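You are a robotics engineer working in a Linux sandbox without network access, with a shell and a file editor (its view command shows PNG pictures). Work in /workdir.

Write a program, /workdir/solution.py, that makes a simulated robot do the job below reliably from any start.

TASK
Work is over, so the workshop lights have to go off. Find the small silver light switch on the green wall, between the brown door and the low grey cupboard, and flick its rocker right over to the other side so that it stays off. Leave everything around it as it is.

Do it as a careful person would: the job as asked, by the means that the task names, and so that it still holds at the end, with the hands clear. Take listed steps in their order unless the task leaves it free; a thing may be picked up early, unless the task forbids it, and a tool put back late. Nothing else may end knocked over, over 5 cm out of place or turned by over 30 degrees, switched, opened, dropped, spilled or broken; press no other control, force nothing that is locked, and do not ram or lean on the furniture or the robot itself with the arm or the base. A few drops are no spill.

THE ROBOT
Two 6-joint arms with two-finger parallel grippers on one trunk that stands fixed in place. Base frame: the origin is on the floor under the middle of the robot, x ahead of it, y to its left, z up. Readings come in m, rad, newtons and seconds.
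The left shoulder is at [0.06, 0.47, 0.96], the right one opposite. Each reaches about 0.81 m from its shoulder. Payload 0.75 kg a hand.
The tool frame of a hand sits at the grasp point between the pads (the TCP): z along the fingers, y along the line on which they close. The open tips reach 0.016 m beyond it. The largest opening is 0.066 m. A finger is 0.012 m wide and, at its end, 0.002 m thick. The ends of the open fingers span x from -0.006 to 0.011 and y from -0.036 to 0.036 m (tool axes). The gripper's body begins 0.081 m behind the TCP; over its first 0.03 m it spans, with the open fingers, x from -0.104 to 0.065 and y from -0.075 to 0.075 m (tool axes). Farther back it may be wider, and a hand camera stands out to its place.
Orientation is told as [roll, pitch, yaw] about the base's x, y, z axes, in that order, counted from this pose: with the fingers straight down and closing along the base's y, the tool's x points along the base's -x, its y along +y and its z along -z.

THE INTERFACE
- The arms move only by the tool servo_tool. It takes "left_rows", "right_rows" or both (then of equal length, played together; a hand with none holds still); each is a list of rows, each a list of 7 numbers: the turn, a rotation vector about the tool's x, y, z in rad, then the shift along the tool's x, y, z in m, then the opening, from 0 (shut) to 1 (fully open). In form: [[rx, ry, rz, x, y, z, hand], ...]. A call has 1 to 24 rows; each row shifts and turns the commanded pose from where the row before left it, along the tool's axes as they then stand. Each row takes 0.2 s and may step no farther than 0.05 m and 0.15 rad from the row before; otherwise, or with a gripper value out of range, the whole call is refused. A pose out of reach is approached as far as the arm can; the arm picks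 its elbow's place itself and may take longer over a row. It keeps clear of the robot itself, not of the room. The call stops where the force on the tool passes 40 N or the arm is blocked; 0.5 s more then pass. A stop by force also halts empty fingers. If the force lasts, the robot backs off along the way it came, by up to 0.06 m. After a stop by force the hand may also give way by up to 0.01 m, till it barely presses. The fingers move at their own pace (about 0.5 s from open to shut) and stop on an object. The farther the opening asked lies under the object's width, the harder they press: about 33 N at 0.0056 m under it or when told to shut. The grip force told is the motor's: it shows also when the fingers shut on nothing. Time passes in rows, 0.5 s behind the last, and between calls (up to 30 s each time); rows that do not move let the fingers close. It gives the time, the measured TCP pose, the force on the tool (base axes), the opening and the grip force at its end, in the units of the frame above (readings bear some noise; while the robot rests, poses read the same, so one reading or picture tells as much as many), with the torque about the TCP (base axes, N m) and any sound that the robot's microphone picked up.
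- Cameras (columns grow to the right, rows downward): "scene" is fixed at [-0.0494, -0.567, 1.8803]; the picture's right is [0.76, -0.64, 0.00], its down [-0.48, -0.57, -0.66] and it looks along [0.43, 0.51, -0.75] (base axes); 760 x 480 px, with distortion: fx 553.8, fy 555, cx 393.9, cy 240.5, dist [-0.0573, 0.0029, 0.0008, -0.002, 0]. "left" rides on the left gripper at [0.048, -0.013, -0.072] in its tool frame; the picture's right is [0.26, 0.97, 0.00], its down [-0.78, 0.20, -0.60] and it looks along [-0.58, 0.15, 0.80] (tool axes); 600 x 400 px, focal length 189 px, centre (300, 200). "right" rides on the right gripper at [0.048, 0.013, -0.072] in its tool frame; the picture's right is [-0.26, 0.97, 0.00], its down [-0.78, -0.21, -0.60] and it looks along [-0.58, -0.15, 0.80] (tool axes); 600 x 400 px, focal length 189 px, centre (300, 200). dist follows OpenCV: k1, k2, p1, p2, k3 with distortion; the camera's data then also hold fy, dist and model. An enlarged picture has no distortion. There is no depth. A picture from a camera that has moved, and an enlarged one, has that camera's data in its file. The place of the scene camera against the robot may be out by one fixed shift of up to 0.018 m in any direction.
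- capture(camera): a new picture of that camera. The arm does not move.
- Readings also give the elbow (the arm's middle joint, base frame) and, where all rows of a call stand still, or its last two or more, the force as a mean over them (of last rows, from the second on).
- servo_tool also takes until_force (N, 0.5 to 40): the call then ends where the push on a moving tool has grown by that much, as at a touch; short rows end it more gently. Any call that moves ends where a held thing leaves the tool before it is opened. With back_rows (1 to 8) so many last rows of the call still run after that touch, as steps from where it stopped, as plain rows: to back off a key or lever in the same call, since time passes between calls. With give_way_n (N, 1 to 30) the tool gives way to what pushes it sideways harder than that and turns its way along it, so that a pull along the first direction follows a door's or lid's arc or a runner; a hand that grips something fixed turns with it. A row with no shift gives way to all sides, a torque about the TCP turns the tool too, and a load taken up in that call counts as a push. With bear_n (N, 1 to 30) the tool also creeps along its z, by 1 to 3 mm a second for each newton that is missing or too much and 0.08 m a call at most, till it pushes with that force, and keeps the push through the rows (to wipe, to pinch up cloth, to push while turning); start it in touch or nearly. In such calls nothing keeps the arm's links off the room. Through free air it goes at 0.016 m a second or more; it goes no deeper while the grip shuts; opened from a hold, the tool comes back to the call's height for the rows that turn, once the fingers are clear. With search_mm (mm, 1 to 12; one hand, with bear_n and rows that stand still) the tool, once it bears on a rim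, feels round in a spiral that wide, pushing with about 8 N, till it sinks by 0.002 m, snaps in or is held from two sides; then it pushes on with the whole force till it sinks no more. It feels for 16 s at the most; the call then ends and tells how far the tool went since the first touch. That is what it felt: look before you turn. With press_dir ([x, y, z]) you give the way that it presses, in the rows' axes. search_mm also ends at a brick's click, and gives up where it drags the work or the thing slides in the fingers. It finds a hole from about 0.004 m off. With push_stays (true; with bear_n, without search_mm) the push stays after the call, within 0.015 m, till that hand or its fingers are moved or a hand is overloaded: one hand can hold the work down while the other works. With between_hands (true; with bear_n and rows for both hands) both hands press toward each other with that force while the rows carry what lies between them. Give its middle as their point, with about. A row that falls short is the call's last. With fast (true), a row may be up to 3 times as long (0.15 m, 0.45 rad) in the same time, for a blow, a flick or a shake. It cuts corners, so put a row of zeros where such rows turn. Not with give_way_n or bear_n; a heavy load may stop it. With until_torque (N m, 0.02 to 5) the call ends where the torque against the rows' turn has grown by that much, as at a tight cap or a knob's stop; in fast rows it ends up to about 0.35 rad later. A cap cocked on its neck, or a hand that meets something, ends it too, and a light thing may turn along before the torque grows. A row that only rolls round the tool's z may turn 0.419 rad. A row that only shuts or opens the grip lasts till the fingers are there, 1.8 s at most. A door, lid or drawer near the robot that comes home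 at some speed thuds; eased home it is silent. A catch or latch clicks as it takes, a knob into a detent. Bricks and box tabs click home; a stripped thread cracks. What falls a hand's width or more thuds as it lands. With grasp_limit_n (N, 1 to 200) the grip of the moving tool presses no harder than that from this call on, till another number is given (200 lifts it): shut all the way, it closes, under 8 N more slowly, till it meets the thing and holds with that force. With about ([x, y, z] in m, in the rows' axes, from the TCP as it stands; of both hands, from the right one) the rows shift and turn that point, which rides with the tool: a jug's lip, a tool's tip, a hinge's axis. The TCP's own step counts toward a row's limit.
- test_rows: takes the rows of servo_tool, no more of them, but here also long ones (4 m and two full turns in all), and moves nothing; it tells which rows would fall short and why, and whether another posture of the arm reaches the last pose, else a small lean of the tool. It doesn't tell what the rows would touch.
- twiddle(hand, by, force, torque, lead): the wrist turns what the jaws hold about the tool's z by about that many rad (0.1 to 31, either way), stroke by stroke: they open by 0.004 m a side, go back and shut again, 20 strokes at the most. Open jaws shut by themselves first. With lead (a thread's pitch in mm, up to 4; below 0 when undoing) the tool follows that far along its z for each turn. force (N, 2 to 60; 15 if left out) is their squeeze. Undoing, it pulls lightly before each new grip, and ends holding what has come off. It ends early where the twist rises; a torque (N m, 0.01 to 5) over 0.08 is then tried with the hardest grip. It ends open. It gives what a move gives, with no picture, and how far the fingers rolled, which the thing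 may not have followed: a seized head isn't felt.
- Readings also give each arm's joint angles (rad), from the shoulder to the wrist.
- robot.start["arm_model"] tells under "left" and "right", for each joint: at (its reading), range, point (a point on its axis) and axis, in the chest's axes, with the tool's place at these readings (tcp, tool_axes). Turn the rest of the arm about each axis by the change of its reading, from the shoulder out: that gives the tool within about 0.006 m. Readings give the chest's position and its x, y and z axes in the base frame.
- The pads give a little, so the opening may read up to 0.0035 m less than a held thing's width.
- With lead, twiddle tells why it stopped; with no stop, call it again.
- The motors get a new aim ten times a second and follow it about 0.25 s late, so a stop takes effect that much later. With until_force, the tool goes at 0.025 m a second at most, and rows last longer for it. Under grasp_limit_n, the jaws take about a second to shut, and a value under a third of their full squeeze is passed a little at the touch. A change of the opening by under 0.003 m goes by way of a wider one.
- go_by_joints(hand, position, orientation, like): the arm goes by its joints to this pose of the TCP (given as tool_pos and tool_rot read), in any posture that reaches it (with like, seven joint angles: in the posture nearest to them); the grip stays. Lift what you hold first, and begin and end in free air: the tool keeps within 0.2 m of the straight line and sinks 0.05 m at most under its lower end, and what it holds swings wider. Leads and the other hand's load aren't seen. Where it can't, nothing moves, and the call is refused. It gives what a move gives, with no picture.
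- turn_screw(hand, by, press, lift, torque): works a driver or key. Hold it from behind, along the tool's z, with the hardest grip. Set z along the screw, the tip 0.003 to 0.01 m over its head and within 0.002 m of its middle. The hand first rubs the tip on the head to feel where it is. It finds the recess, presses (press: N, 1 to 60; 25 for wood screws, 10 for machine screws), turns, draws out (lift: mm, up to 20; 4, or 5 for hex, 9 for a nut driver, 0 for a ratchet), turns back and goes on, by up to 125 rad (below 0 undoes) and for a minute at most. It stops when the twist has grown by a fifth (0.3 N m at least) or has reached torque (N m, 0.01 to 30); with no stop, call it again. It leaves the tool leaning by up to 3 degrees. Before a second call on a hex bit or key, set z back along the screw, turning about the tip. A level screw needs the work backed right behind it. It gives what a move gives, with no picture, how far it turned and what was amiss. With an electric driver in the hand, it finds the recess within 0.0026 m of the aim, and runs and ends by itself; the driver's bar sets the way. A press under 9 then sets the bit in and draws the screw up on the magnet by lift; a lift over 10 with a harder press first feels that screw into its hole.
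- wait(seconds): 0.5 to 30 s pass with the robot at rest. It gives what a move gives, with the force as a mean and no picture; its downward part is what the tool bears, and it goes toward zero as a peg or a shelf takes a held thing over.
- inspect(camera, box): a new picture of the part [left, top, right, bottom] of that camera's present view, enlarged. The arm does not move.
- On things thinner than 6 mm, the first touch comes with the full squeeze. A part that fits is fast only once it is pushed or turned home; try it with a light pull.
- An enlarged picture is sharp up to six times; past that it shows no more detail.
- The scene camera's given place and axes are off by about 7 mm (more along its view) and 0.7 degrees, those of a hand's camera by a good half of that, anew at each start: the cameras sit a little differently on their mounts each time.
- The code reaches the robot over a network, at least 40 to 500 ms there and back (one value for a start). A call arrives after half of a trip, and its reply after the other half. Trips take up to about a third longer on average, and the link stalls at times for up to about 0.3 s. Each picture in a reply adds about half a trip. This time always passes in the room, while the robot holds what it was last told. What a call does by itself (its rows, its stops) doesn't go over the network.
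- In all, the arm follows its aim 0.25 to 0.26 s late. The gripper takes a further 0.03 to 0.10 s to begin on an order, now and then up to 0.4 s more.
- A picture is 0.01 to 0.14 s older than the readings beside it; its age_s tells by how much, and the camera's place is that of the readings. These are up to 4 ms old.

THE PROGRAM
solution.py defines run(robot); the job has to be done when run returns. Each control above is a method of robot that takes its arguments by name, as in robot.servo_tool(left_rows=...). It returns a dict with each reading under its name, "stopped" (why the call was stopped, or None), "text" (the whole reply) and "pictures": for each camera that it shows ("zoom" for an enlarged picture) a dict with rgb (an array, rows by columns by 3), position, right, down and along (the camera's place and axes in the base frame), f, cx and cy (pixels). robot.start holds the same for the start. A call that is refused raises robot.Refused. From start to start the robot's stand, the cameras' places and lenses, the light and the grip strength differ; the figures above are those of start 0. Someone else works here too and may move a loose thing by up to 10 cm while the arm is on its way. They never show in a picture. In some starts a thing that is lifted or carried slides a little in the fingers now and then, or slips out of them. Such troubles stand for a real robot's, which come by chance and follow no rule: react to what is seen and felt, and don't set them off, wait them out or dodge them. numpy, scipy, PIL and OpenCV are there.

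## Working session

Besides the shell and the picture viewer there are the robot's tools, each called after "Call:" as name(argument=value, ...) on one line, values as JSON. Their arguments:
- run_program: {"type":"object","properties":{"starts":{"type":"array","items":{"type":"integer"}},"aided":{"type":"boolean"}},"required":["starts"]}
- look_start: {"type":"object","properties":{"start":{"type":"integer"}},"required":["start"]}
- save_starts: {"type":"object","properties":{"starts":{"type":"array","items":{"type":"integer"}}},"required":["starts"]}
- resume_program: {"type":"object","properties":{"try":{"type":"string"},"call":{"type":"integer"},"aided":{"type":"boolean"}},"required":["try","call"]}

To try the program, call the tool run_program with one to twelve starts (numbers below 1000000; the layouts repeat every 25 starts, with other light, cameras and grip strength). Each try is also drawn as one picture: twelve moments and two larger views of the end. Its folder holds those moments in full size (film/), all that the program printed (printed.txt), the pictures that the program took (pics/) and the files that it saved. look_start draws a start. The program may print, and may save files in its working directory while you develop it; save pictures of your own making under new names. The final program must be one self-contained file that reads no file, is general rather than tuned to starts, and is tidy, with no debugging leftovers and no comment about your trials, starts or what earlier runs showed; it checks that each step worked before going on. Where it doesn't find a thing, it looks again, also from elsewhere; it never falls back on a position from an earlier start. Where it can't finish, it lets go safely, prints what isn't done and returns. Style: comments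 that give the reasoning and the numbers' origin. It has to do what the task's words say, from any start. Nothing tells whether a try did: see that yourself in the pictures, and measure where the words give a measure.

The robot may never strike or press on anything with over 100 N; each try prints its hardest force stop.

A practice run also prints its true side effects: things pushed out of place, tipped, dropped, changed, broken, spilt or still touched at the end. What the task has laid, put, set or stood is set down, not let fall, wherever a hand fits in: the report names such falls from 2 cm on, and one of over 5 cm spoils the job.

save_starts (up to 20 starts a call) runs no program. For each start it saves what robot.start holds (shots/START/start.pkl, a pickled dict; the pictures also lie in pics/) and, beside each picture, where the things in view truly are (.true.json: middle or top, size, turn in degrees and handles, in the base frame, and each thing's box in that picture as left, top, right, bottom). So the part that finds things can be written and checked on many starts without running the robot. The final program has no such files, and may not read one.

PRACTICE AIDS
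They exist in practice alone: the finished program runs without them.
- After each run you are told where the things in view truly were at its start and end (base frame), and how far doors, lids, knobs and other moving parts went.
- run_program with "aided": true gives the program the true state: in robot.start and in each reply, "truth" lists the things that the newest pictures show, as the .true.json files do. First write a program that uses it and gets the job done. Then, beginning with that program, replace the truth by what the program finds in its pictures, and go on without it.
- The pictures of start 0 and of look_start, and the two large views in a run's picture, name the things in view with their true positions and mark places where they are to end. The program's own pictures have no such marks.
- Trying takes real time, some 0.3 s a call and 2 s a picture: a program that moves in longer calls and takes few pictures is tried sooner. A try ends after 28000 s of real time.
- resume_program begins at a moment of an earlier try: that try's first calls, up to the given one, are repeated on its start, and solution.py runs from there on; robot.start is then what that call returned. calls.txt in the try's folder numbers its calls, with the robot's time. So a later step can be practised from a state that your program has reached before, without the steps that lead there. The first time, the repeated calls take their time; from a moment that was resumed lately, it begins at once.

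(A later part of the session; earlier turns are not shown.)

View /workdir/dev/a.png

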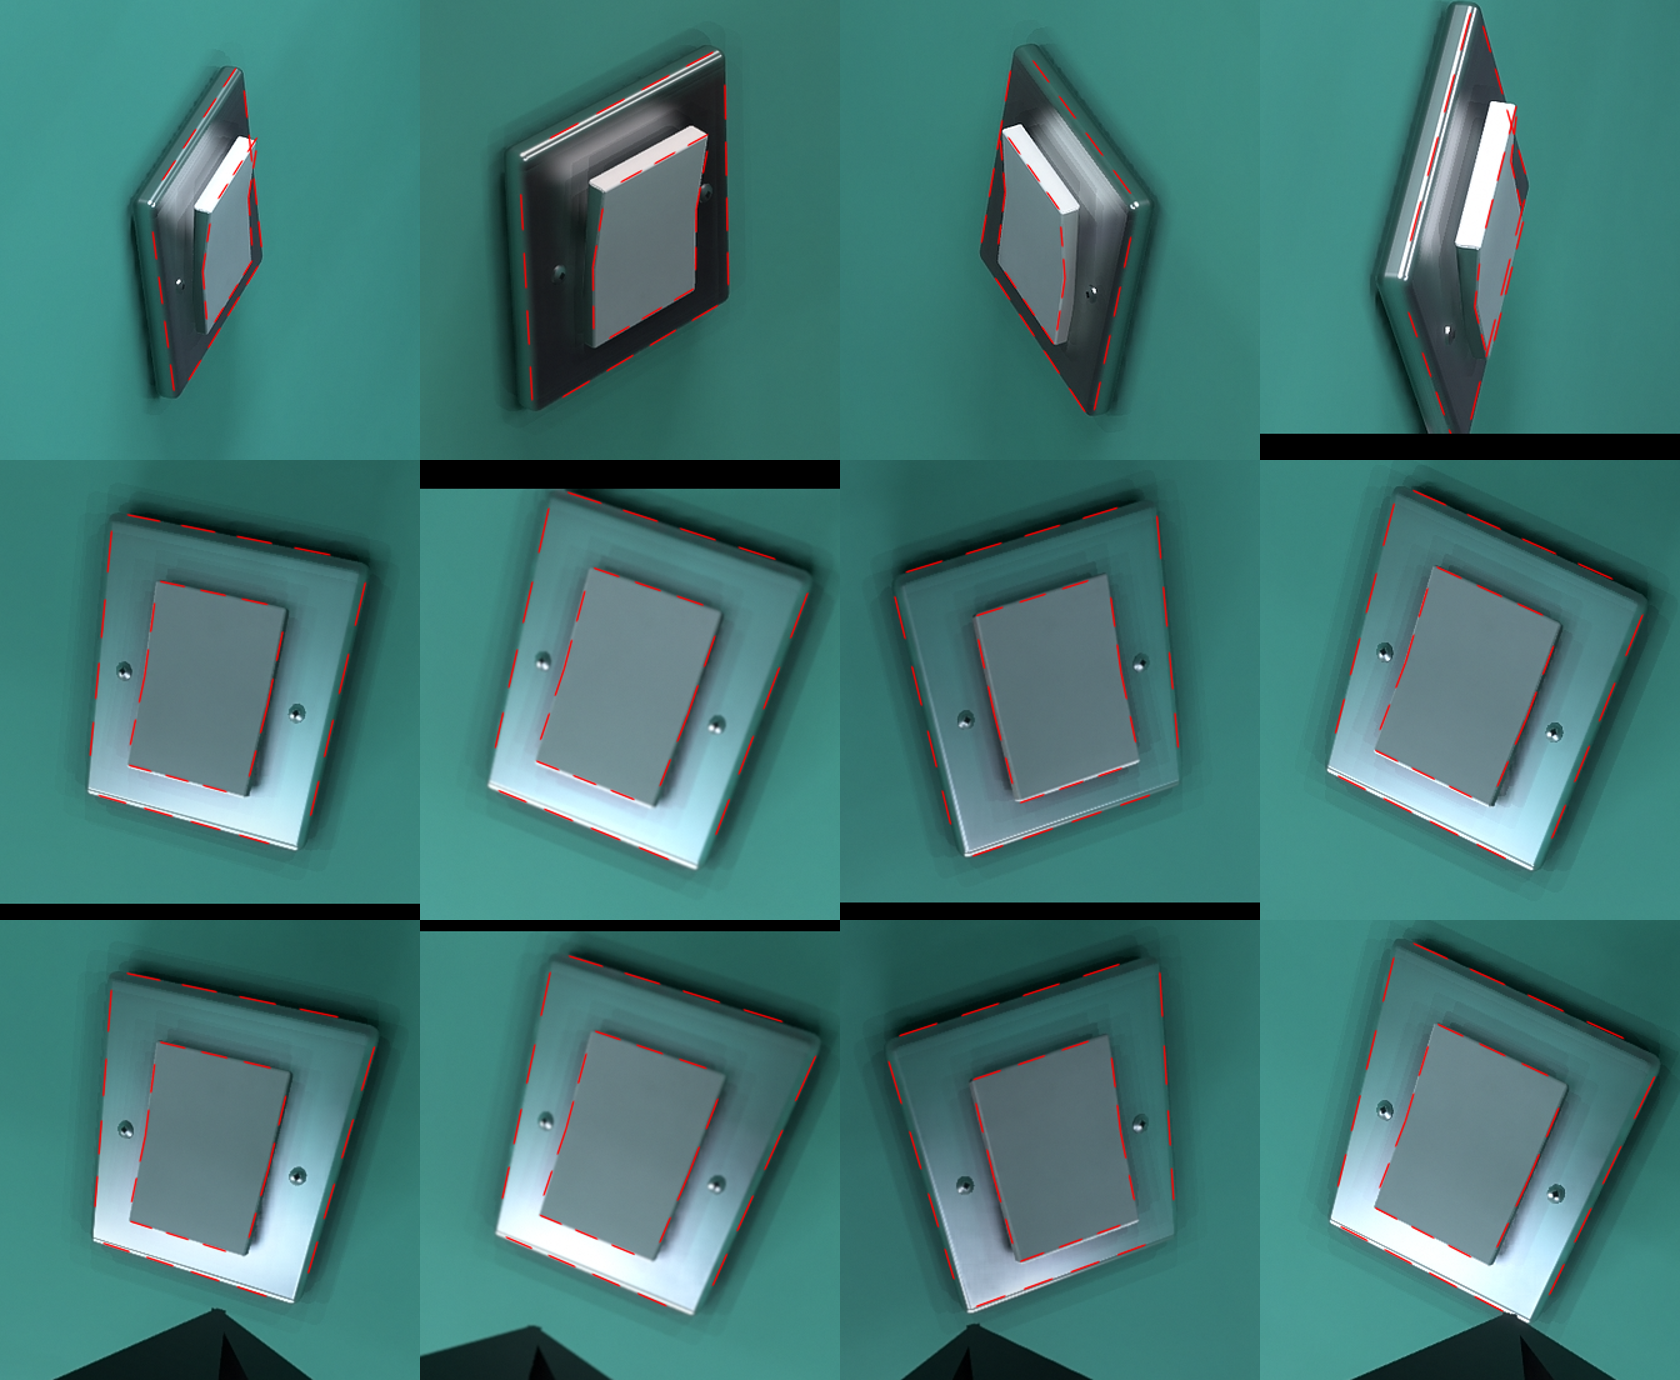

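```bash
cd /workdir; cat > solution.py <<'E'
"""Turn the workshop light off at the rocker switch on the green wall.

The switch is found as an island in the green wall. Its outline, fitted to an enlarged
picture, gives its place and tells which half of the rocker stands out. The nearer hand
then closes in by its own camera, presses that half home with its shut fingertips and
withdraws. The room staying dark is the proof that the job is done.
"""
from collections import namedtuple

import cv2
import numpy as np
from scipy.optimize import least_squares
from scipy.spatial.transform import Rotation

# The switch as measured in enlarged pictures (m). Its frame sits in the middle of the
# plate's face: x into the wall, y to the left, z up. The rocker's face is a shallow V:
# one half lies flat, the other stands out and is the one to press.
PLATE_HALF = 0.0425
ROCKER_HALF_WIDTH = 0.022
ROCKER_HALF_HEIGHT = 0.027
FLAT_PROUD = 0.005            # the flat half over the plate
RAISED_PROUD = 0.0115         # the end of the raised half over the plate

# The hand, from its data (tool frame, m).
TOOL_DOWN = np.diag([-1.0, 1.0, -1.0])       # the axes at roll = pitch = yaw = 0
TIP = np.array([0.002, 0.0, 0.016])          # the middle of the shut fingers' end
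TIP_HALF_WIDTH = 0.006
SHOULDERS = {"left": np.array([0.06, 0.47, 0.96]), "right": np.array([0.06, -0.47, 0.96])}
OPEN, SHUT = 1.0, 0.0

# The tip is aimed this far from the pivot: good leverage, and its 12 mm still lie
# wholly on the rocker with 4 mm to spare.
LEVER = 0.017
# Gaps between tip and rocker on the way in. The first allows for the scene camera's
# poor sense of distance (some 5 % of 1.3 m); under the last the fingers hide the plate.
FIRST_GAP = 0.20
CLOSER_GAPS = (0.11, 0.06)
PRESS_GAP = 0.015
# The rocker gives way at a few newtons, so a rise by PRESS_FORCE is its end stop. The
# arm yields about 0.4 mm a newton: OVERTRAVEL covers that and the error in distance,
# and bounds the push should the stop on force be missed.
PRESS_FORCE = 9.0
OVERTRAVEL = 0.012

# Of the outline, a switch shows edges along about four fifths; clutter under half.
MIN_SUPPORT = 0.6

# centre and axes: the switch's frame; raised: +1 if the upper half stands out, else -1;
# support: the share of the outline that lies on edges of the picture.
Switch = namedtuple("Switch", "centre axes raised support")


class Trouble(Exception):
    """A step did not work."""


# ---------------------------------------------------------------- cameras

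def project(picture, points):
    """Pixels (column, row) of points of the base frame."""
    axes = np.array([picture["right"], picture["down"], picture["along"]])
    seen = (points - picture["position"]) @ axes.T
    return seen[..., :2] / seen[..., 2:] * picture["f"] + [picture["cx"] - 0.5, picture["cy"] - 0.5]


def ray(picture, pixel):
    """The line of sight through a pixel, scaled to a depth of 1."""
    across, down = (np.asarray(pixel) + 0.5 - [picture["cx"], picture["cy"]]) / picture["f"]
    return picture["along"] + across * picture["right"] + down * picture["down"]


def depth_of(picture, point):
    return (point - picture["position"]) @ picture["along"]


def capture(robot, camera):
    return robot.capture(camera=camera)["pictures"][camera]


def enlarge(robot, camera, picture, points):
    """An enlarged picture of the part of the view that holds these points."""
    size = np.array(picture["rgb"].shape[1::-1])
    pixels = project(picture, points)
    low, high = pixels.min(axis=0), pixels.max(axis=0)
    # The box keeps the view's shape, stays inside it, and enlarges six times at most.
    extent = size * np.clip(((high - low) / size).max(), 1 / 6, 1)
    corner = np.clip((low + high - extent) / 2, 0, size - extent)
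    box = [int(v) for v in (*corner, *(corner + extent))]
    return robot.inspect(camera=camera, box=box)["pictures"]["zoom"]


def gradients(rgb, blur):
    """Colour gradients along columns and rows. Taken of the logarithm, they do not depend
    on the brightness; the offset of 20 keeps the grain of dark parts out."""
    image = cv2.GaussianBlur(np.log(rgb.astype(np.float32) + 20), (0, 0), blur)
    return [cv2.Sobel(image, -1, *order) * (blur / 8) for order in ((1, 0), (0, 1))]


# ---------------------------------------------------------------- the switch's outline

def outline(raised):
    """The edges of plate and rocker in the switch's frame, as short pieces [piece, end, xyz]."""
    # The plate's rim is rounded: its edge shows 1 mm behind the face, and ends 5 mm
    # short of the corners.
    rim, straight = PLATE_HALF, PLATE_HALF - 0.005
    wide, high = ROCKER_HALF_WIDTH, raised * ROCKER_HALF_HEIGHT
    edges = [((-RAISED_PROUD, -wide, high), (-RAISED_PROUD, wide, high), 3),
             ((-FLAT_PROUD, -wide, -high), (-FLAT_PROUD, wide, -high), 3)]
    for side in (-1, 1):
        edges += [((-FLAT_PROUD, side * wide, 0), (-RAISED_PROUD, side * wide, high), 3),
                  ((-FLAT_PROUD, side * wide, 0), (-FLAT_PROUD, side * wide, -high), 3),
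                  ((0.001, side * rim, -straight), (0.001, side * rim, straight), 4),
                  ((0.001, -straight, side * rim), (0.001, straight, side * rim), 4)]
    chains = [np.linspace(first, last, count + 1) for first, last, count in edges]
    return np.concatenate([np.stack([chain[:-1], chain[1:]], axis=1) for chain in chains])


def drawn(picture, pieces, pose):
    """Where the pieces show for a pose (centre, rotation vector): their ends and normals."""
    ends = project(picture, pose[:3] + pieces @ Rotation.from_rotvec(pose[3:]).as_matrix().T)
    along = ends[:, 1] - ends[:, 0]
    return ends, along[:, ::-1] * [-1, 1] / np.linalg.norm(along, axis=1, keepdims=True)


def rough_poses(picture, pieces, guess, reach, spread):
    """The three poses that put most of the outline on edges, from a grid round the guess:
    up to reach (m) across the view and spread (a share of the distance) along it."""
    depth = depth_of(picture, guess)
    mm = picture["f"] / depth / 1000
    across, down = gradients(picture["rgb"], max(1.0, 0.5 * mm))
    # One map of edges for each 15 degrees of direction. Faint edges count almost as much
    # as glaring ones, and each is widened to the grid's step of 2 mm.
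    directions = 12
    maps = []
    for angle in np.arange(directions) * np.pi / directions:
        cos, sin = float(np.cos(angle)), float(np.sin(angle))
        edge = np.maximum(np.linalg.norm(across * cos + down * sin, axis=2)
                          - np.linalg.norm(down * cos - across * sin, axis=2), 0)
        edge = cv2.dilate(edge / (edge + 0.04), np.ones((int(2 * mm) | 1,) * 2))
        maps.append(np.pad(cv2.GaussianBlur(edge, (0, 0), mm), 1))
    maps = np.array(maps)
    steps = np.arange(-1000 * reach, 1000 * reach + 1, 2) * mm
    shifts = np.stack(np.meshgrid(steps, steps), axis=-1).reshape(-1, 2)
    found = []
    for scale in np.exp(np.arange(-spread, spread + 0.01, 0.04)):
        # A hand's camera is turned by up to about 6 degrees against its reading.
        for roll in np.radians([-8, -4, 0, 4, 8]):
            pose = np.r_[picture["position"] + (guess - picture["position"]) * scale, roll, 0, 0]
            ends, normals = drawn(picture, pieces, pose)
            which = np.round(np.arctan2(normals[:, 1], normals[:, 0]) / np.pi * directions)
            at = np.round(ends.mean(axis=1) + shifts[:, None]).astype(int) + 1
            scores = maps[which.astype(int) % directions,
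                          at[..., 1].clip(0, maps.shape[1] - 1),
                          at[..., 0].clip(0, maps.shape[2] - 1)].mean(axis=1)
            pixel = project(picture, guess) + shifts[scores.argmax()]
            pose[:3] = picture["position"] + ray(picture, pixel) * depth * scale
            found.append((scores.max(), pose))
    return [pose for _, pose in sorted(found, key=lambda entry: -entry[0])[:3]]


def nearest_edges(slopes, ends, normals, reach):
    """For each piece, the offset (px) along its normal to the likeliest edge within reach,
    and how distinct that edge is (0 to 1)."""
    offsets = np.linspace(-reach, reach, 41)
    spots = np.linspace(ends[:, 0], ends[:, 1], 9, axis=1)[:, 1:-1]
    grid = spots[:, None] + normals[:, None, None] * offsets[:, None, None]
    flat = grid.reshape(len(ends), -1, 2).astype(np.float32)
    slope = sum(cv2.remap(slopes[i], flat, None, cv2.INTER_LINEAR) * normals[:, i, None, None]
                for i in (0, 1))
    # Averaging along the piece first lets grain cancel, while a straight edge adds up.
    strength = np.linalg.norm(slope.reshape(*grid.shape[:3], 3).mean(axis=2), axis=2)
    peak = np.zeros(strength.shape, bool)
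    peak[:, 1:-1] = (strength[:, 1:-1] >= strength[:, :-2]) & (strength[:, 1:-1] > strength[:, 2:])
    distinct = peak * strength / (strength + 0.02)
    best = (distinct * np.exp(-0.5 * (offsets / (0.6 * reach)) ** 2)).argmax(axis=1)
    return offsets[best], distinct[np.arange(len(ends)), best]


def refined(picture, raised, pose):
    """Pull the outline onto the picture's edges, starting from a rough pose."""
    pieces = outline(raised)
    mm = picture["f"] / depth_of(picture, pose[:3]) / 1000
    slopes = gradients(picture["rgb"], max(1.0, 0.35 * mm))
    for reach in (5, 4, 3, 2, 2):
        ends, normals = drawn(picture, pieces, pose)
        offsets, distinct = nearest_edges(slopes, ends, normals, reach * mm)
        targets = ends.mean(axis=1) + normals * offsets[:, None]

        def misfit(trial):
            # Misses are counted in half millimetres, and large ones (shadows, mirror
            # images) hardly at all. The wall faces the robot within about 5 degrees.
            middles = drawn(picture, pieces, trial)[0].mean(axis=1)
            miss = ((middles - targets) * normals).sum(axis=1) / (0.5 * mm)
            return np.r_[np.sign(miss) * np.sqrt(distinct * np.log1p(miss ** 2)),
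                         trial[3:] / np.radians(5)]

        pose = least_squares(misfit, pose, x_scale=[0.001] * 3 + [0.02] * 3, max_nfev=30).x
    offsets, distinct = nearest_edges(slopes, *drawn(picture, pieces, pose), 2 * mm)
    support = np.mean(distinct * np.exp(-0.5 * (offsets / (0.7 * mm)) ** 2))
    return Switch(pose[:3], Rotation.from_rotvec(pose[3:]).as_matrix(), raised, support)


def fit_switch(picture, guess, reach, spread, halves):
    """The best fit of the outline near the guess, with one of these halves raised."""
    fits = [refined(picture, raised, pose) for raised in halves
            for pose in rough_poses(picture, outline(raised), guess, reach, spread)]
    return max(fits, key=lambda fit: fit.support)


# ---------------------------------------------------------------- finding things

def islands(picture):
    """Guesses at the switch's place: the patches that lie alone in the plain green wall."""
    red, green, blue = cv2.GaussianBlur(picture["rgb"].astype(np.float32), (0, 0), 1).transpose(2, 0, 1)
    # The paint has about twice as much green as red, grey things nearly equal parts.
    # The plate may mirror the paint, so sharp edges count as foreign too.
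    painted = (green > 1.45 * red + 4) & (green > 0.85 * blue)
    sharp = np.linalg.norm(np.dstack(gradients(picture["rgb"], 1.0)), axis=2) > 0.07
    foreign = cv2.morphologyEx((~painted | sharp).astype(np.uint8), cv2.MORPH_CLOSE, np.ones((5, 5)))
    count, labels, stats, _ = cv2.connectedComponentsWithStats(foreign)
    guesses = []
    for label in sorted(range(1, count), key=lambda i: -stats[i, cv2.CC_STAT_AREA]):
        left, top, width, height, area = stats[label]
        if area < 100 or max(width, height) > 200:
            continue
        patch = (labels == label).astype(np.uint8)
        ring = cv2.dilate(patch, np.ones((15, 15))) > patch
        if painted[ring].mean() < 0.9:
            continue
        # The distance at which the plate, with 3 mm of shadow round it, looks that large.
        sight = ray(picture, (left + width / 2, top + height / 2))
        unit = np.ptp(project(picture, picture["position"] + sight + plate_corners(0.003)), axis=0)
        guesses.append(picture["position"] + sight * unit.sum() / (width + height))
    return guesses


def plate_corners(margin):
    half = PLATE_HALF + margin
    return np.array([(0, y, z) for y in (-half, half) for z in (-half, half)])


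def measure_switch(robot, camera, picture, guess, halves, reach=0.016, spread=0.08):
    """The switch as an enlarged picture shows it near the guess, or None."""
    zoom = enlarge(robot, camera, picture, guess + plate_corners(reach + 0.005))
    switch = fit_switch(zoom, guess, reach, spread, halves)
    return switch if switch.support >= MIN_SUPPORT else None


def search_switch(robot, camera, halves=(1, -1)):
    """The switch anywhere in this camera's view, or None."""
    picture = capture(robot, camera)
    for guess in islands(picture)[:4]:
        switch = measure_switch(robot, camera, picture, guess, halves, spread=0.24)
        if switch:
            return switch
    return None


def see_tip(robot, arm):
    """Where the fingers' end lies in the tool frame as the hand's camera has it, or None.

    The camera sits some millimetres off its given place. Measuring tip and switch with
    the same camera cancels that. The open fingers stand dark against the wall, and the
    known gap between their corners gives their distance."""
    corners = [TIP + [TIP_HALF_WIDTH, side * arm.width / 2, 0] for side in (-1, 1)]
    corners = arm.position + np.array(corners) @ arm.axes.T
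    margin = 0.02 * np.concatenate([np.eye(3), -np.eye(3)])
    zoom = enlarge(robot, arm.hand, capture(robot, arm.hand), (corners[:, None] + margin).reshape(-1, 3))
    green = cv2.GaussianBlur(zoom["rgb"][..., 1], (0, 0), 1)
    dark = (green < 0.5 * np.percentile(green, 70)).astype(np.uint8)
    _, labels, stats, _ = cv2.connectedComponentsWithStats(dark)
    sights = []
    for side, corner in zip((-1, 1), corners):
        # Each finger is the largest dark patch within 15 mm of where its corner should be.
        expected = project(zoom, corner)
        rows, columns = np.nonzero(dark)
        pixels = np.c_[columns, rows]
        near = np.linalg.norm(pixels - expected, axis=1) < 0.015 * zoom["f"] / depth_of(zoom, corner)
        if not near.any():
            return None
        finger = max(set(labels[rows[near], columns[near]]), key=lambda i: stats[i, cv2.CC_STAT_AREA])
        pixels = pixels[labels[rows, columns] == finger]
        # The corner juts out toward the camera's side of the hand and the other finger.
        outward = project(zoom, corner + arm.axes @ [0.002, -side * 0.001, 0]) - expected
        sights.append(ray(zoom, pixels[(pixels @ outward).argmax()]))
    span = corners[1] - corners[0]
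    depths = np.linalg.lstsq(np.c_[-sights[0], sights[1]], span, rcond=None)[0]
    seen = zoom["position"] + depths[:, None] * np.array(sights)
    shift = seen.mean(axis=0) - corners.mean(axis=0)
    if np.linalg.norm(seen[1] - seen[0] - span) > 0.004 or np.linalg.norm(shift) > 0.02:
        return None
    return TIP + arm.axes.T @ shift


def is_dark(robot):
    """Whether the room has lost at least half of the light that it had at the start."""
    return capture(robot, "scene")["rgb"].mean() < 0.5 * robot.start["pictures"]["scene"]["rgb"].mean()


# ---------------------------------------------------------------- moving

class Arm:
    """One arm, with its newest readings. Each move is reckoned from the measured pose, so
    the few millimetres by which the soft joints trail their command drop out."""

    def __init__(self, robot, hand):
        self.robot, self.hand = robot, hand
        self.tip = TIP
        self.grip = OPEN
        self.read(robot.start)
        self.home = (self.position, self.axes)
        self.way_back = []        # free poses on the way that it came, the nearest last

    def read(self, reply):
        self.position = np.array(reply[f"{self.hand}_tool_pos"])
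        self.axes = Rotation.from_euler("xyz", reply[f"{self.hand}_tool_rot"]).as_matrix() @ TOOL_DOWN
        self.width = reply[f"{self.hand}_width"]

    def tip_position(self):
        return self.position + self.axes @ self.tip

    def servo(self, position, axes, step, **options):
        """One straight run in rows of about step (m); gives the robot's reply."""
        shift = position - self.position
        turn = Rotation.from_matrix(self.axes.T @ axes).as_rotvec()
        count = int(np.clip(np.ceil(max(np.linalg.norm(shift) / step, np.linalg.norm(turn) / 0.1)), 3, 24))
        rows = []
        for i in range(count):
            standing = self.axes @ Rotation.from_rotvec(turn * i / count).as_matrix()
            rows.append([float(v) for v in (*turn / count, *standing.T @ shift / count, self.grip)])
        reply = self.robot.servo_tool(**{f"{self.hand}_rows": rows}, **options)
        self.read(reply)
        return reply

    def move(self, position, axes=None, step=0.025):
        """A move through free air, which has to arrive."""
        reply = self.servo(position, self.axes if axes is None else axes, step)
        miss = np.linalg.norm(position - self.position)
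        # Sag and friction account for up to about a centimetre.
        if miss > 0.02:
            raise Trouble(f"the {self.hand} hand ended {miss:.3f} m off its goal ({reply['stopped']})")

    def move_tip(self, point, **options):
        self.move(self.position + point - self.tip_position(), **options)

    def mark_way_back(self):
        self.way_back.append((self.position, self.axes))

    def back_out(self):
        """Return by the marked poses; this needs no light."""
        while self.way_back:
            self.move(*self.way_back[-1])
            self.way_back.pop()

    def go_home(self):
        self.back_out()
        self.grip = OPEN
        self.move(*self.home)


def facing(hand, point):
    """Tool axes with level fingers toward the wall, and the camera under them. They are
    turned halfway to the line from the shoulder: square to the wall the arm's reach ends
    too soon, and along that line its wrist would be stretched straight."""
    ahead, left, _ = point - SHOULDERS[hand]
    return Rotation.from_euler("yz", [-np.pi / 2, 0.5 * np.arctan2(left, ahead)]).as_matrix() @ TOOL_DOWN


def on_rocker(switch, proud):
    """The spot to press, at this height over the plate."""
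    return switch.centre + switch.axes @ [-proud, 0, switch.raised * LEVER]


def raised_spot(switch):
    return on_rocker(switch, np.interp(LEVER, [0, ROCKER_HALF_HEIGHT], [FLAT_PROUD, RAISED_PROUD]))


# ---------------------------------------------------------------- the job

def locate(robot, arms):
    """Find the switch: with the scene camera, else with each hand's from several heights."""
    switch = search_switch(robot, "scene") or search_switch(robot, "scene")
    for arm in arms.values():
        if switch:
            break
        # The hand comes in toward the middle, but no farther ahead than it stood.
        station = arm.home[0] * [1, 0.4, 1]
        axes = facing(arm.hand, station * [1.8, 0, 1])
        for lift in (0.0, -0.1, 0.1):
            arm.move(station + [0, 0, lift], axes)
            # The arm itself may have hidden the switch from the scene camera.
            switch = search_switch(robot, "scene") or search_switch(robot, arm.hand)
            if switch:
                break
        arm.go_home()
    if not switch:
        raise Trouble("no camera shows the switch")
    return switch


def first_look(robot, arm, switch):
    """Stand the open hand before the switch, and see both it and the fingertips."""
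    axes = facing(arm.hand, switch.centre)
    stand = raised_spot(switch) - axes @ (TIP + [0, 0, FIRST_GAP])
    arm.grip = OPEN
    # A little below the spot, the plate lies midway between the fingers and the view's edge.
    for lift in (-0.015, -0.06, 0.035):
        arm.move(stand + [0, 0, lift], axes)
        seen = search_switch(robot, arm.hand, [switch.raised])
        # Both cameras' errors together stay well under 0.15 m.
        if seen and np.linalg.norm(seen.centre - switch.centre) < 0.15:
            tip = see_tip(robot, arm)
            arm.tip = arm.tip if tip is None else tip
            return seen
    raise Trouble("the hand's camera does not show the switch")


def close_in(robot, arm, switch):
    """Bring the shut fingers before the raised half, measuring anew at each stop: the
    hand's true direction is some degrees off its reading, which matters the less the
    nearer it is."""
    arm.grip = SHUT
    arm.mark_way_back()
    for gap in CLOSER_GAPS:
        for _ in range(3):
            arm.move_tip(raised_spot(switch) - gap * arm.axes[:, 2])
            picture = capture(robot, arm.hand)
            seen = (measure_switch(robot, arm.hand, picture, switch.centre, [switch.raised])
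                    or search_switch(robot, arm.hand, [switch.raised]))
            if not seen:
                raise Trouble("the switch was lost from view on the way in")
            agreed = np.linalg.norm(seen.centre - switch.centre) < 0.015
            switch = seen
            if agreed:
                break
        else:
            raise Trouble("the looks at the switch do not agree")
    return switch


def press(arm, switch):
    """Push the raised half to its end stop, square to the wall, and lift off it again.
    Tells whether it clicked."""
    inward = switch.axes[:, 0]
    arm.move_tip(raised_spot(switch) - PRESS_GAP * inward, step=0.01)
    arm.mark_way_back()
    pressed = on_rocker(switch, FLAT_PROUD)
    clicked = False
    for _ in range(3):
        # Rows of 2 mm: the stop comes 0.25 s late, which then adds only some 6 N.
        goal = arm.position + pressed + OVERTRAVEL * inward - arm.tip_position()
        reply = arm.servo(goal, arm.axes, 0.002, until_force=PRESS_FORCE)
        clicked = clicked or "click" in str(reply.get("heard"))
        # The joints' friction can pass for a touch; short of the rocker, go on.
        if clicked or (pressed - arm.tip_position()) @ inward < 0.003:
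            break
    return clicked


def switch_off(robot, arms):
    """Gives None when the light is off, else what is amiss."""
    switch = locate(robot, arms)
    arm = arms["left" if switch.centre[1] >= 0 else "right"]
    amiss = None
    # Pressing the flat half does nothing, so after two presses in vain it is safe to
    # doubt the picture and try the other half.
    for raised in (switch.raised, switch.raised, -switch.raised, switch.raised):
        clicked = False
        try:
            seen = first_look(robot, arm, switch._replace(raised=raised))
            clicked = press(arm, close_in(robot, arm, seen))
            amiss = "the rocker did not go over"
        except Trouble as trouble:
            amiss = str(trouble)
        arm.back_out()
        # With the finger off it, a rocker that is only half over would spring back now.
        robot.wait(seconds=1.0)
        if is_dark(robot):
            return None
        again = search_switch(robot, "scene")
        if clicked and again and again.raised == -raised:
            return "the rocker is over, but the room is still lit"
    return amiss


def run(robot):
    arms = {hand: Arm(robot, hand) for hand in SHOULDERS}
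    try:
        amiss = switch_off(robot, arms)
    except (Trouble, robot.Refused) as trouble:
        amiss = str(trouble)
    for arm in arms.values():
        try:
            if np.linalg.norm(arm.position - arm.home[0]) > 0.02:
                arm.go_home()
        except (Trouble, robot.Refused) as trouble:
            print(f"The {arm.hand} hand is not back at rest: {trouble}.")
    print(f"Not done, the light is not known to be off: {amiss}." if amiss else "The light is off.")
E
cat > dev/off.py <<'E'
import sys;sys.path.insert(0,'/workdir')
import pickle,os,json,time,numpy as np
import solution as S
np.set_printoptions(suppress=True,linewidth=200)
for i in sorted(map(int,os.listdir('shots'))):
    s=pickle.load(open(f'shots/{i}/start.pkl','rb'));p=s['pictures']['scene']
    C=np.array(json.load(open(f'shots/{i}/pics/000_scene.true.json'))['things'][0]['centre'])
    g=S.islands(p)
    print(i,[(np.round(S.project(p,x)-S.project(p,C)).tolist(),round(float(S.depth_of(p,x)/S.depth_of(p,C)),2)) for x in g], [len(S.islands(s['pictures'][h])) for h in('left','right')])
for s in [1,2,3,7,11,19,29,332]:
    log=pickle.load(open(f'runs/005_start{s}/log.pkl','rb'))
    C=np.array(log[0][1]['truth'][0]['centre'])+[.005,0,0]
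    p=[list(r['pictures'].values())[0] for n,r in log if n=='cap'][0]
    print(s,'hand',[(np.round(S.project(p,x)-S.project(p,C)).tolist(),round(float(S.depth_of(p,x)/S.depth_of(p,C)),2)) for x in S.islands(p)])
    pics=[r['pictures']['zoom'] for n,r in log if n in('zoom','scenezoom')]
    for k,p in enumerate(pics[:4]):
        t=time.time()
        a=S.fit_switch(p,C,.04,.24 if k<2 else .16,[1]);t=time.time()-t;b=S.fit_switch(p,C,.04,.24 if k<2 else .16,[-1])
        print('   ',k,((a.centre-C)*1000).round(1),round(a.support,2),round(b.support,2),round(t,1))
E
python3 dev/off.py
```

```text
0 [([9.0, -1.0], 0.96)] [6, 1]
1 [([-4.0, 2.0], 0.94)] [5, 1]
2 [([2.0, 3.0], 0.94)] [5, 1]
3 [([-11.0, 2.0], 0.94), ([-226.0, 294.0], 1.08)] [3, 0]
4 [([0.0, -5.0], 0.93)] [6, 3]
5 [([-15.0, 4.0], 0.93), ([282.0, 40.0], 2.75), ([398.0, -163.0], 1.15)] [3, 1]
6 [([7.0, 4.0], 0.98)] [5, 1]
7 [([0.0, 10.0], 0.94)] [4, 2]
8 [([3.0, -1.0], 0.95)] [3, 7]
9 [([-1.0, -3.0], 0.93), ([320.0, 45.0], 3.04)] [6, 0]
10 [([1.0, 9.0], 0.93), ([-176.0, 320.0], 2.82)] [5, 3]
11 [([-1.0, -3.0], 0.96)] [6, 0]
12 [([-1.0, 11.0], 0.95), ([409.0, 299.0], 1.41)] [4, 2]
13 [([-2.0, 1.0], 0.93)] [6, 1]
14 [([-228.0, 290.0], 0.72), ([-2.0, -1.0], 0.92), ([-299.0, 288.0], 0.92)] [6, 0]
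15 [([2.0, 4.0], 0.94), ([-156.0, 11.0], 1.11)] [2, 1]
16 [([5.0, 8.0], 0.97)] [6, 0]
17 [([0.0, -1.0], 0.96)] [4, 0]
18 [([-6.0, -1.0], 0.94)] [5, 0]
19 [([4.0, 5.0], 0.96)] [5, 2]
20 [([-5.0, 8.0], 0.97)] [5, 1]
21 [([5.0, 1.0], 0.96)] [5, 1]
22 [([-7.0, -2.0], 0.96), ([385.0, 302.0], 1.92)] [6, 2]
23 [([3.0, 3.0], 0.95)] [5, 1]
24 [([22.0, 4.0], 0.96), ([-441.0, -35.0], 2.49)] [5, 1]
25 [([-123.0, 225.0], 0.32), ([-3.0, 8.0], 0.95)] [3, 0]
26 [([10.0, -0.0], 0.93), ([-133.0, 34.0], 1.23)] [5, 1]
27 [([-1.0, -0.0], 0.94), ([383.0, -25.0], 2.72)] [5, 0]
28 [([0.0, 1.0], 0.94)] [5, 0]
29 [([-9.0, 16.0], 0.94)] [6, 2]
130 [([-123.0, 272.0], 0.83), ([-0.0, -6.0], 0.93)] [6, 1]
231 [([11.0, -8.0], 0.94)] [5, 0]
332 [([3.0, 7.0], 0.96), ([-50.0, 104.0], 0.65)] [6, 1]
433 [([8.0, 2.0], 0.93)] [2, 2]
534 [([9.0, -4.0], 0.97), ([-432.0, -80.0], 2.68)] [7, 0]
1635 [([2.0, 2.0], 0.98)] [6, 5]
2736 [([-5.0, 1.0], 0.95), ([368.0, 299.0], 0.82)] [3, 1]
3837 [([-2.0, 1.0], 0.93)] [7, 1]
4938 [([6.0, 2.0], 0.97)] [3, 3]
50039 [([10.0, -2.0], 0.93)] [5, 1]
60140 [([4.0, 2.0], 0.93), ([-281.0, 294.0], 0.91)] [5, 2]
70241 [([0.0, 3.0], 0.94)] [7, 2]
80342 [([7.0, 9.0], 0.95)] [3, 0]
90443 [([5.0, 6.0], 0.94), ([-201.0, -1.0], 0.85)] [5, 1]
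900544 [([362.0, 301.0], 0.8), ([-5.0, -4.0], 0.97)] [5, 0]
1 hand [([5.0, 6.0], 1.06)]
    0 [ 0.6 -2.4 -7.6] 0.84 0.67 1.0
    1 [-0.4  2.  10.1] 0.84 0.71 0.7
    2 [-0.3 -0.   6.2] 0.86 0.64 0.6
    3 [ 0.3 -0.5  4.4] 0.84 0.7 0.6
2 hand [([5.0, -2.0], 1.0)]
    0 [-26.2   7.7   5.2] 0.81 0.71 1.0
    1 [ 2.8 -0.7  1.9] 0.85 0.73 0.7
    2 [ 4.4 -0.3  1.5] 0.86 0.73 0.7
    3 [ 4.9 -0.8  1.6] 0.82 0.71 0.8
3 hand [([20.0, -6.0], 1.0)]
    0 [-2.9 23.1  6.7] 0.81 0.68 0.9
    1 [11.4 15.8 -8.6] 0.85 0.73 0.6
    2 [12.5 14.4 -2.7] 0.87 0.75 0.6
    3 [13.2 13.3  0.2] 0.88 0.68 0.7
7 hand [([15.0, 6.0], 1.05)]
    0 [-24.2 -15.2  -7. ] 0.81 0.67 0.8
    1 [11.  15.8  7.4] 0.82 0.74 0.7
    2 [ 9.9 12.2  4.7] 0.87 0.73 0.7
    3 [10.1 10.   2.1] 0.82 0.69 0.7
11 hand [([25.0, -13.0], 0.99), ([-170.0, 267.0], 3.56)]
    0 [  0.9 -11.1  -1.3] 0.8 0.52 0.9
    1 [ 14.8  20.8 -19.1] 0.83 0.67 0.8
    2 [ 14.7  15.9 -13.3] 0.83 0.7 0.7
    3 [ 14.9  13.4 -10.8] 0.85 0.74 0.7
19 hand [([20.0, 5.0], 1.0), ([283.0, 155.0], 1.57), ([-130.0, 267.0], 4.3), ([-76.0, 165.0], 4.76)]
    0 [  1.5   4.9 -15.4] 0.82 0.63 0.9
    1 [-17.5  27.8  17.9] 0.82 0.71 0.8
    2 [-14.2  23.1  12.6] 0.79 0.67 0.6
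    3 [-11.1  21.8  11. ] 0.73 0.66 0.5
29 hand [([1.0, -2.0], 0.95)]
    0 [-5.4 34.9  9.9] 0.81 0.63 0.8
    1 [-6.4 -3.4  2.8] 0.84 0.72 0.6
    2 [-5.1 -2.4 -0.5] 0.86 0.73 0.5
    3 [-4.  -1.5 -2. ] 0.79 0.71 0.6
332 hand [([19.0, 9.0], 1.04)]
    0 [ 10.2  37.5 -70.8] 0.72 0.55 1.0
    1 [14.8 21.6 11.3] 0.87 0.72 0.7
    2 [14.3 17.   9. ] 0.87 0.7 0.8
    3 [14.1 14.3  6.8] 0.88 0.74 0.7
```

```bash
cd /workdir; cp solution.py dev/clean.py; cat > dev/shim.py <<'E'


# ---- development shim
import pickle as _pk
np.set_printoptions(suppress=True, linewidth=200, precision=1)
_LOG = []
_fit = fit_switch
def fit_switch(picture, guess, reach, spread, halves):
    s = _fit(picture, guess, reach, spread, halves)
    _LOG.append((picture, guess, reach, spread, halves, tuple(s)))
    print("fit f=%d" % picture["f"], s.centre*1000, np.degrees(Rotation.from_matrix(s.axes).as_rotvec()), s.raised, round(s.support, 2))
    return s
_tip = see_tip
def see_tip(robot, arm):
    t = _tip(robot, arm); print("tip", arm.hand, None if t is None else t*1000); return t
_press = press
_SW = [None]
def press(arm, switch):
    _SW[0] = switch; r = _press(arm, switch); _SW[0] = None; return r
_servo = Arm.servo
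def _s(self, position, axes, step, **o):
    r = _servo(self, position, axes, step, **o)
    sw = _SW[0]
    if sw is not None or r["stopped"] or r.get("heard") or np.linalg.norm(position-self.position) > .008:
        print("  servo miss", (self.position-position)*1000, "tip on switch", None if sw is None else sw.axes.T@(self.tip_position()-sw.centre)*1000, r[self.hand+"_wrist_force"], r.get("heard"), (r["stopped"] or "")[:18])
    return r
Arm.servo = _s
_run = run
def run(robot):
    try: _run(robot)
    finally: _pk.dump(_LOG, open("fits.pkl", "wb"))
E
cat dev/clean.py dev/shim.py > solution.py
```

```text
(no output)
```

Call:
run_program(starts=[14,25,130,900544,19,433,15,332])

```text
start 14: the program ran to its end; ended at 26 s after 21 calls; force stops 0; side effects: none; picture: runs/006_start14/film.png
truly, at the start (base frame, m): light switch rocker middle [0.535, 0.0, 1.193], turned to 7.0 degrees (shut -7.0, open 7.0); door middle [0.572, -0.75, 0.999], turned to 0.0 degrees (shut 0.0, open 100.0)
truly, at the end (base frame, m): light switch rocker middle [0.535, 0.0, 1.193], turned to -7.0 degrees (shut -7.0, open 7.0); door middle [0.572, -0.75, 0.999], turned to 0.0 degrees (shut 0.0, open 100.0)
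truly, parts that move: light switch rocker turns from -7 (shut) to 7 (open) degrees: 7 at the start, -7 to 7 on the way, -7 at the end; door turns from 0 (shut) to 100 (open) degrees: 0 at the start, 0 to 0 on the way, 0 at the end
fit f=3598 [337.  719.  991.2] [ 6.2 -2.1  2.6] 1 0.5
fit f=3730 [ 551.9  -10.9 1171.6] [ 0.3  0.9 -0.1] 1 0.86
fit f=646 [ 528.3   19.4 1217.8] [-1.3 -2.9  1.1] 1 0.79
tip right [ 1.7  9.6 14.8]
fit f=411 [ 535.5   11.8 1210.4] [-1.9 -3.4 -0.5] 1 0.78
fit f=321 [ 536.7   13.5 1204. ] [-2.3 -5.7  0.7] 1 0.83
  servo miss [1.5 1.8 0.4] tip on switch [-22.6   1.7  17.3] [-13.5, -18.5, -6.9] None 
  servo miss [-14.2   3.2   1. ] tip on switch [-7.1  3.4 19.6] [7.3, 11.3, 5.9] click stopped in row 11 
  servo miss [  4.2   5.  -15.2] tip on switch None [15.5, 20.4, 5.1] None 
  servo miss [-7.3 -7.5 -2.4] tip on switch None [-9.5, 0.9, -13.0] None 
The light is off.

start 25: the program ran to its end; ended at 36 s after 21 calls; force stops 0; side effects: none; picture: runs/006_start25/film.png
truly, at the start (base frame, m): light switch rocker middle [0.535, 0.05, 1.193], turned to 7.0 degrees (shut -7.0, open 7.0); door middle [0.572, -0.7, 0.999], turned to 0.0 degrees (shut 0.0, open 100.0)
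truly, at the end (base frame, m): light switch rocker middle [0.535, 0.05, 1.193], turned to -7.0 degrees (shut -7.0, open 7.0); door middle [0.572, -0.7, 0.999], turned to 0.0 degrees (shut 0.0, open 100.0)
truly, parts that move: light switch rocker turns from -7 (shut) to 7 (open) degrees: 7 at the start, -7 to 7 on the way, -7 at the end; door turns from 0 (shut) to 100 (open) degrees: 0 at the start, 0 to 0 on the way, 0 at the end
fit f=1046 [ 126.   489.9 1477.8] [-9.  -1.7  0.4] -1 0.47
fit f=3025 [ 502.6   79.2 1208.2] [-0.9 -1.  -0.8] 1 0.84
fit f=567 [ 537.8   65.1 1167.4] [0.2 1.6 3.7] 1 0.86
tip left [ 2.6 -1.5 13.2]
fit f=415 [ 542.5   66.1 1178.2] [-1.   1.9  4.6] 1 0.85
fit f=312 [ 541.9   63.8 1182.9] [-1.2  1.3  1.8] 1 0.85
  servo miss [ 0.3 -1.5  1.6] tip on switch [-23.9  -1.6  18.6] [-10.7, 11.9, -4.5] None 
  servo miss [-15.7  -3.9   3.3] tip on switch [-8.9 -3.5 19.9] [5.0, -5.6, 4.6] click stopped in row 11 
  servo miss [  5.1  -4.  -14. ] tip on switch None [13.5, -14.4, 0.7] None 
  servo miss [-6.9  1.8  7.9] tip on switch None [4.6, -11.9, 4.7] None 
The light is off.

start 130: the program ran to its end; ended at 29 s after 21 calls; force stops 0; side effects: none; picture: runs/006_start130/film.png
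truly, at the start (base frame, m): light switch rocker middle [0.535, 0.0, 1.193], turned to 7.0 degrees (shut -7.0, open 7.0); door middle [0.572, -0.75, 0.999], turned to 0.0 degrees (shut 0.0, open 100.0)
truly, at the end (base frame, m): light switch rocker middle [0.535, 0.0, 1.193], turned to -7.0 degrees (shut -7.0, open 7.0); door middle [0.572, -0.75, 0.999], turned to 0.0 degrees (shut 0.0, open 100.0)
truly, parts that move: light switch rocker turns from -7 (shut) to 7 (open) degrees: 7 at the start, -7 to 7 on the way, -7 at the end; door turns from 0 (shut) to 100 (open) degrees: 0 at the start, 0 to 0 on the way, 0 at the end
fit f=3624 [591.7 579.3 454.4] [-9.8 -0.3 -3.2] -1 0.24
fit f=3733 [ 543.3  -14.3 1204.4] [0.5 0.1 0.7] 1 0.83
fit f=591 [ 545.8    2.5 1189.9] [ 0.9 -0.7  1.7] 1 0.81
tip right [-0.5  1.1 22.9]
fit f=425 [ 546.8    2.5 1191. ] [ 0.8 -1.   0.9] 1 0.8
fit f=340 [ 548.2    2.2 1191.8] [0.7 1.7 1.8] 1 0.74
  servo miss [0.9 1.3 1.3] tip on switch [-23.2   1.2  18.2] [-13.3, -16.4, -4.8] None 
  servo miss [-15.8   2.    2.8] tip on switch [-8.9  2.7 19.3] [2.9, 5.3, 3.7] click stopped in row 11 
  servo miss [  4.4   4.  -16.1] tip on switch None [14.3, 19.5, 2.7] None 
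  servo miss [-3.   0.3  8.8] tip on switch None [5.7, 14.9, 3.0] None 
  servo miss [-4.6 -7.6 -0.1] tip on switch None [-9.8, 1.5, -11.7] None 
The light is off.

start 900544: the program ran to its end; ended at 32 s after 21 calls; force stops 0; side effects: none; picture: runs/006_start900544/film.png
truly, at the start (base frame, m): light switch rocker middle [0.535, 0.0, 1.193], turned to 7.0 degrees (shut -7.0, open 7.0); door middle [0.572, -0.75, 0.999], turned to 0.0 degrees (shut 0.0, open 100.0)
truly, at the end (base frame, m): light switch rocker middle [0.535, 0.0, 1.193], turned to -7.0 degrees (shut -7.0, open 7.0); door middle [0.572, -0.75, 0.999], turned to 0.0 degrees (shut 0.0, open 100.0)
truly, parts that move: light switch rocker turns from -7 (shut) to 7 (open) degrees: 7 at the start, -7 to 7 on the way, -7 at the end; door turns from 0 (shut) to 100 (open) degrees: 0 at the start, 0 to 0 on the way, 0 at the end
fit f=2698 [-240.8 -112.7  889.4] [-0.8  0.2 -0.7] -1 0.38
fit f=3073 [ 548.7   -7.4 1189. ] [0.7 0.5 0.6] 1 0.8
fit f=582 [ 513.1   23.  1198.9] [ 0.3 -0.6  3.3] 1 0.8
tip right [ 4.2  1.1 13.8]
fit f=401 [ 521.4   21.6 1200.5] [ 0.3 -3.8  3.5] 1 0.8
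fit f=318 [ 522.8   18.6 1198.3] [-0.1 -3.7  3.5] 1 0.79
  servo miss [0.4 1.3 0.4] tip on switch [-23.5   1.2  17.3] [-12.0, -17.0, -6.6] None 
  servo miss [-14.    1.5   0.1] tip on switch [-6.9  2.4 18. ] [5.2, 8.5, 4.7] click stopped in row 12 
  servo miss [  4.9   5.4 -15.5] tip on switch None [13.3, 20.9, 3.5] None 
  servo miss [-4.  -1.   8.5] tip on switch None [6.3, 13.7, 2.2] None 
The light is off.

start 19: the program ran to its end; ended at 28 s after 20 calls; force stops 0; side effects: none; picture: runs/006_start19/film.png
truly, at the start (base frame, m): light switch rocker middle [0.535, 0.0, 1.193], turned to 7.0 degrees (shut -7.0, open 7.0); door middle [0.572, -0.75, 0.999], turned to 0.0 degrees (shut 0.0, open 100.0)
truly, at the end (base frame, m): light switch rocker middle [0.535, 0.0, 1.193], turned to -7.0 degrees (shut -7.0, open 7.0); door middle [0.572, -0.75, 0.999], turned to 0.0 degrees (shut 0.0, open 100.0)
truly, parts that move: light switch rocker turns from -7 (shut) to 7 (open) degrees: 7 at the start, -7 to 7 on the way, -7 at the end; door turns from 0 (shut) to 100 (open) degrees: 0 at the start, 0 to 0 on the way, 0 at the end
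fit f=2569 [ 552.2   22.  1159.7] [ 1.2 -0.3  0.8] 1 0.78
fit f=663 [ 554.7   29.3 1179.1] [-2.4  0.9  5.5] 1 0.87
tip left [ 6.8 -1.  14.7]
fit f=387 [ 552.1   21.1 1182.1] [-2.7  0.8  4.6] 1 0.82
fit f=311 [ 552.6   19.5 1183.7] [-2.7  0.6  2.1] 1 0.81
  servo miss [ 0.5 -2.1  1. ] tip on switch [-23.7  -2.2  17.9] [-12.8, 15.4, -6.2] None 
  servo miss [-16.   -3.2   1.5] tip on switch [-9.1 -2.7 18.2] [4.1, -4.3, 3.4] click stopped in row 11 
  servo miss [  4.1  -4.4 -13.4] tip on switch None [14.0, -17.8, 2.3] None 
The light is off.

start 433: the program ran to its end; ended at 26 s after 20 calls; force stops 0; side effects: none; picture: runs/006_start433/film.png
truly, at the start (base frame, m): light switch rocker middle [0.535, 0.0, 1.193], turned to 7.0 degrees (shut -7.0, open 7.0); door middle [0.572, -0.75, 0.999], turned to 0.0 degrees (shut 0.0, open 100.0)
truly, at the end (base frame, m): light switch rocker middle [0.535, 0.0, 1.193], turned to -7.0 degrees (shut -7.0, open 7.0); door middle [0.572, -0.75, 0.999], turned to 0.0 degrees (shut 0.0, open 100.0)
truly, parts that move: light switch rocker turns from -7 (shut) to 7 (open) degrees: 7 at the start, -7 to 7 on the way, -7 at the end; door turns from 0 (shut) to 100 (open) degrees: 0 at the start, 0 to 0 on the way, 0 at the end
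fit f=3720 [ 547.2   -2.1 1185.1] [ 0.   0.2 -0.1] 1 0.83
fit f=585 [ 524.8    2.3 1182.7] [ 0.8 -0.1 -0.4] 1 0.82
tip right [ 6.6  4.9 12.4]
fit f=387 [ 532.4    4.9 1186.3] [ 0.6 -1.   1.7] 1 0.82
fit f=305 [ 533.     4.1 1186.7] [ 0.4 -0.6  1.3] 1 0.77
  servo miss [ 0.8  0.1 -0.3] tip on switch [-23.3   0.   16.7] [-12.7, -16.9, -6.1] None 
  servo miss [-14.5   1.5   0.1] tip on switch [-7.5  1.8 17.2] [0.1, 2.2, 3.1] click stopped in row 11 
  servo miss [  5.    4.7 -14.8] tip on switch None [14.1, 20.3, 3.5] None 
  servo miss [-4.2  0.3  8.1] tip on switch None [5.8, 14.9, 2.2] None 
  servo miss [-5.7 -4.8 -3.6] tip on switch None [-9.6, 0.2, -13.1] None 
The light is off.

start 15: the program ran to its end; ended at 25 s after 20 calls; force stops 0; side effects: none; picture: runs/006_start15/film.png
truly, at the start (base frame, m): light switch rocker middle [0.535, 0.0, 1.193], turned to 7.0 degrees (shut -7.0, open 7.0); door middle [0.572, -0.75, 0.999], turned to 0.0 degrees (shut 0.0, open 100.0)
truly, at the end (base frame, m): light switch rocker middle [0.535, 0.0, 1.193], turned to -7.0 degrees (shut -7.0, open 7.0); door middle [0.572, -0.75, 0.999], turned to 0.0 degrees (shut 0.0, open 100.0)
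truly, parts that move: light switch rocker turns from -7 (shut) to 7 (open) degrees: 7 at the start, -7 to 7 on the way, -7 at the end; door turns from 0 (shut) to 100 (open) degrees: 0 at the start, 0 to 0 on the way, 0 at the end
fit f=3724 [ 504.6  -29.3 1219.9] [ 0.6 -0.6  1. ] 1 0.82
fit f=671 [ 533.9   -7.4 1196. ] [ 1.7  2.5 -1.3] 1 0.81
tip right [ 2.2  1.4 14.7]
fit f=402 [ 542.2   -2.2 1194.8] [ 2.  -1.6  0.5] 1 0.8
fit f=321 [ 542.    -1.8 1194. ] [ 1.6 -1.3 -0.3] 1 0.77
  servo miss [-0.4  1.4 -1.6] tip on switch [-24.6   1.4  15.4] [-13.7, -17.7, -6.7] None 
  servo miss [-14.5   3.2  -0.4] tip on switch [-7.6  3.2 16.8] [6.3, 7.7, 4.1] click stopped in row 12 
  servo miss [  4.5   4.7 -15.6] tip on switch None [15.9, 20.5, 2.9] None 
  servo miss [-7.1 -2.2 10.3] tip on switch None [4.1, 15.2, 3.6] None 
The light is off.

start 332: the program ran to its end; ended at 30 s after 20 calls; force stops 0; side effects: none; picture: runs/006_start332/film.png
truly, at the start (base frame, m): light switch rocker middle [0.585, 0.0, 1.193], turned to 7.0 degrees (shut -7.0, open 7.0)
truly, at the end (base frame, m): light switch rocker middle [0.585, 0.0, 1.193], turned to -7.0 degrees (shut -7.0, open 7.0)
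truly, parts that move: light switch rocker turns from -7 (shut) to 7 (open) degrees: 7 at the start, -7 to 7 on the way, -7 at the end
fit f=2546 [ 577.   -20.2 1204.5] [-1.9  0.8 -0.3] 1 0.74
fit f=625 [ 585.3   -1.9 1192.9] [ 1.6 -0.6 -0.9] 1 0.82
tip right [-0.   0.2 18.5]
fit f=412 [ 593.2    1.6 1194.1] [ 1.2 -1.5  0.4] 1 0.81
fit f=330 [ 593.3    1.4 1193.8] [ 1.3 -1.1  0.8] 1 0.77
  servo miss [-0.6  1.3 -0.1] tip on switch [-24.7   1.2  16.9] [-14.9, -17.0, -4.8] None 
  servo miss [-14.3   3.    0.8] tip on switch [-7.2  3.3 17.9] [3.7, 6.0, 1.8] click stopped in row 12 
  servo miss [  5.    4.2 -18.6] tip on switch None [16.5, 21.0, 2.6] None 
  servo miss [-4.7 -1.5  7.3] tip on switch None [5.2, 14.5, 3.3] None 
The light is off.
```

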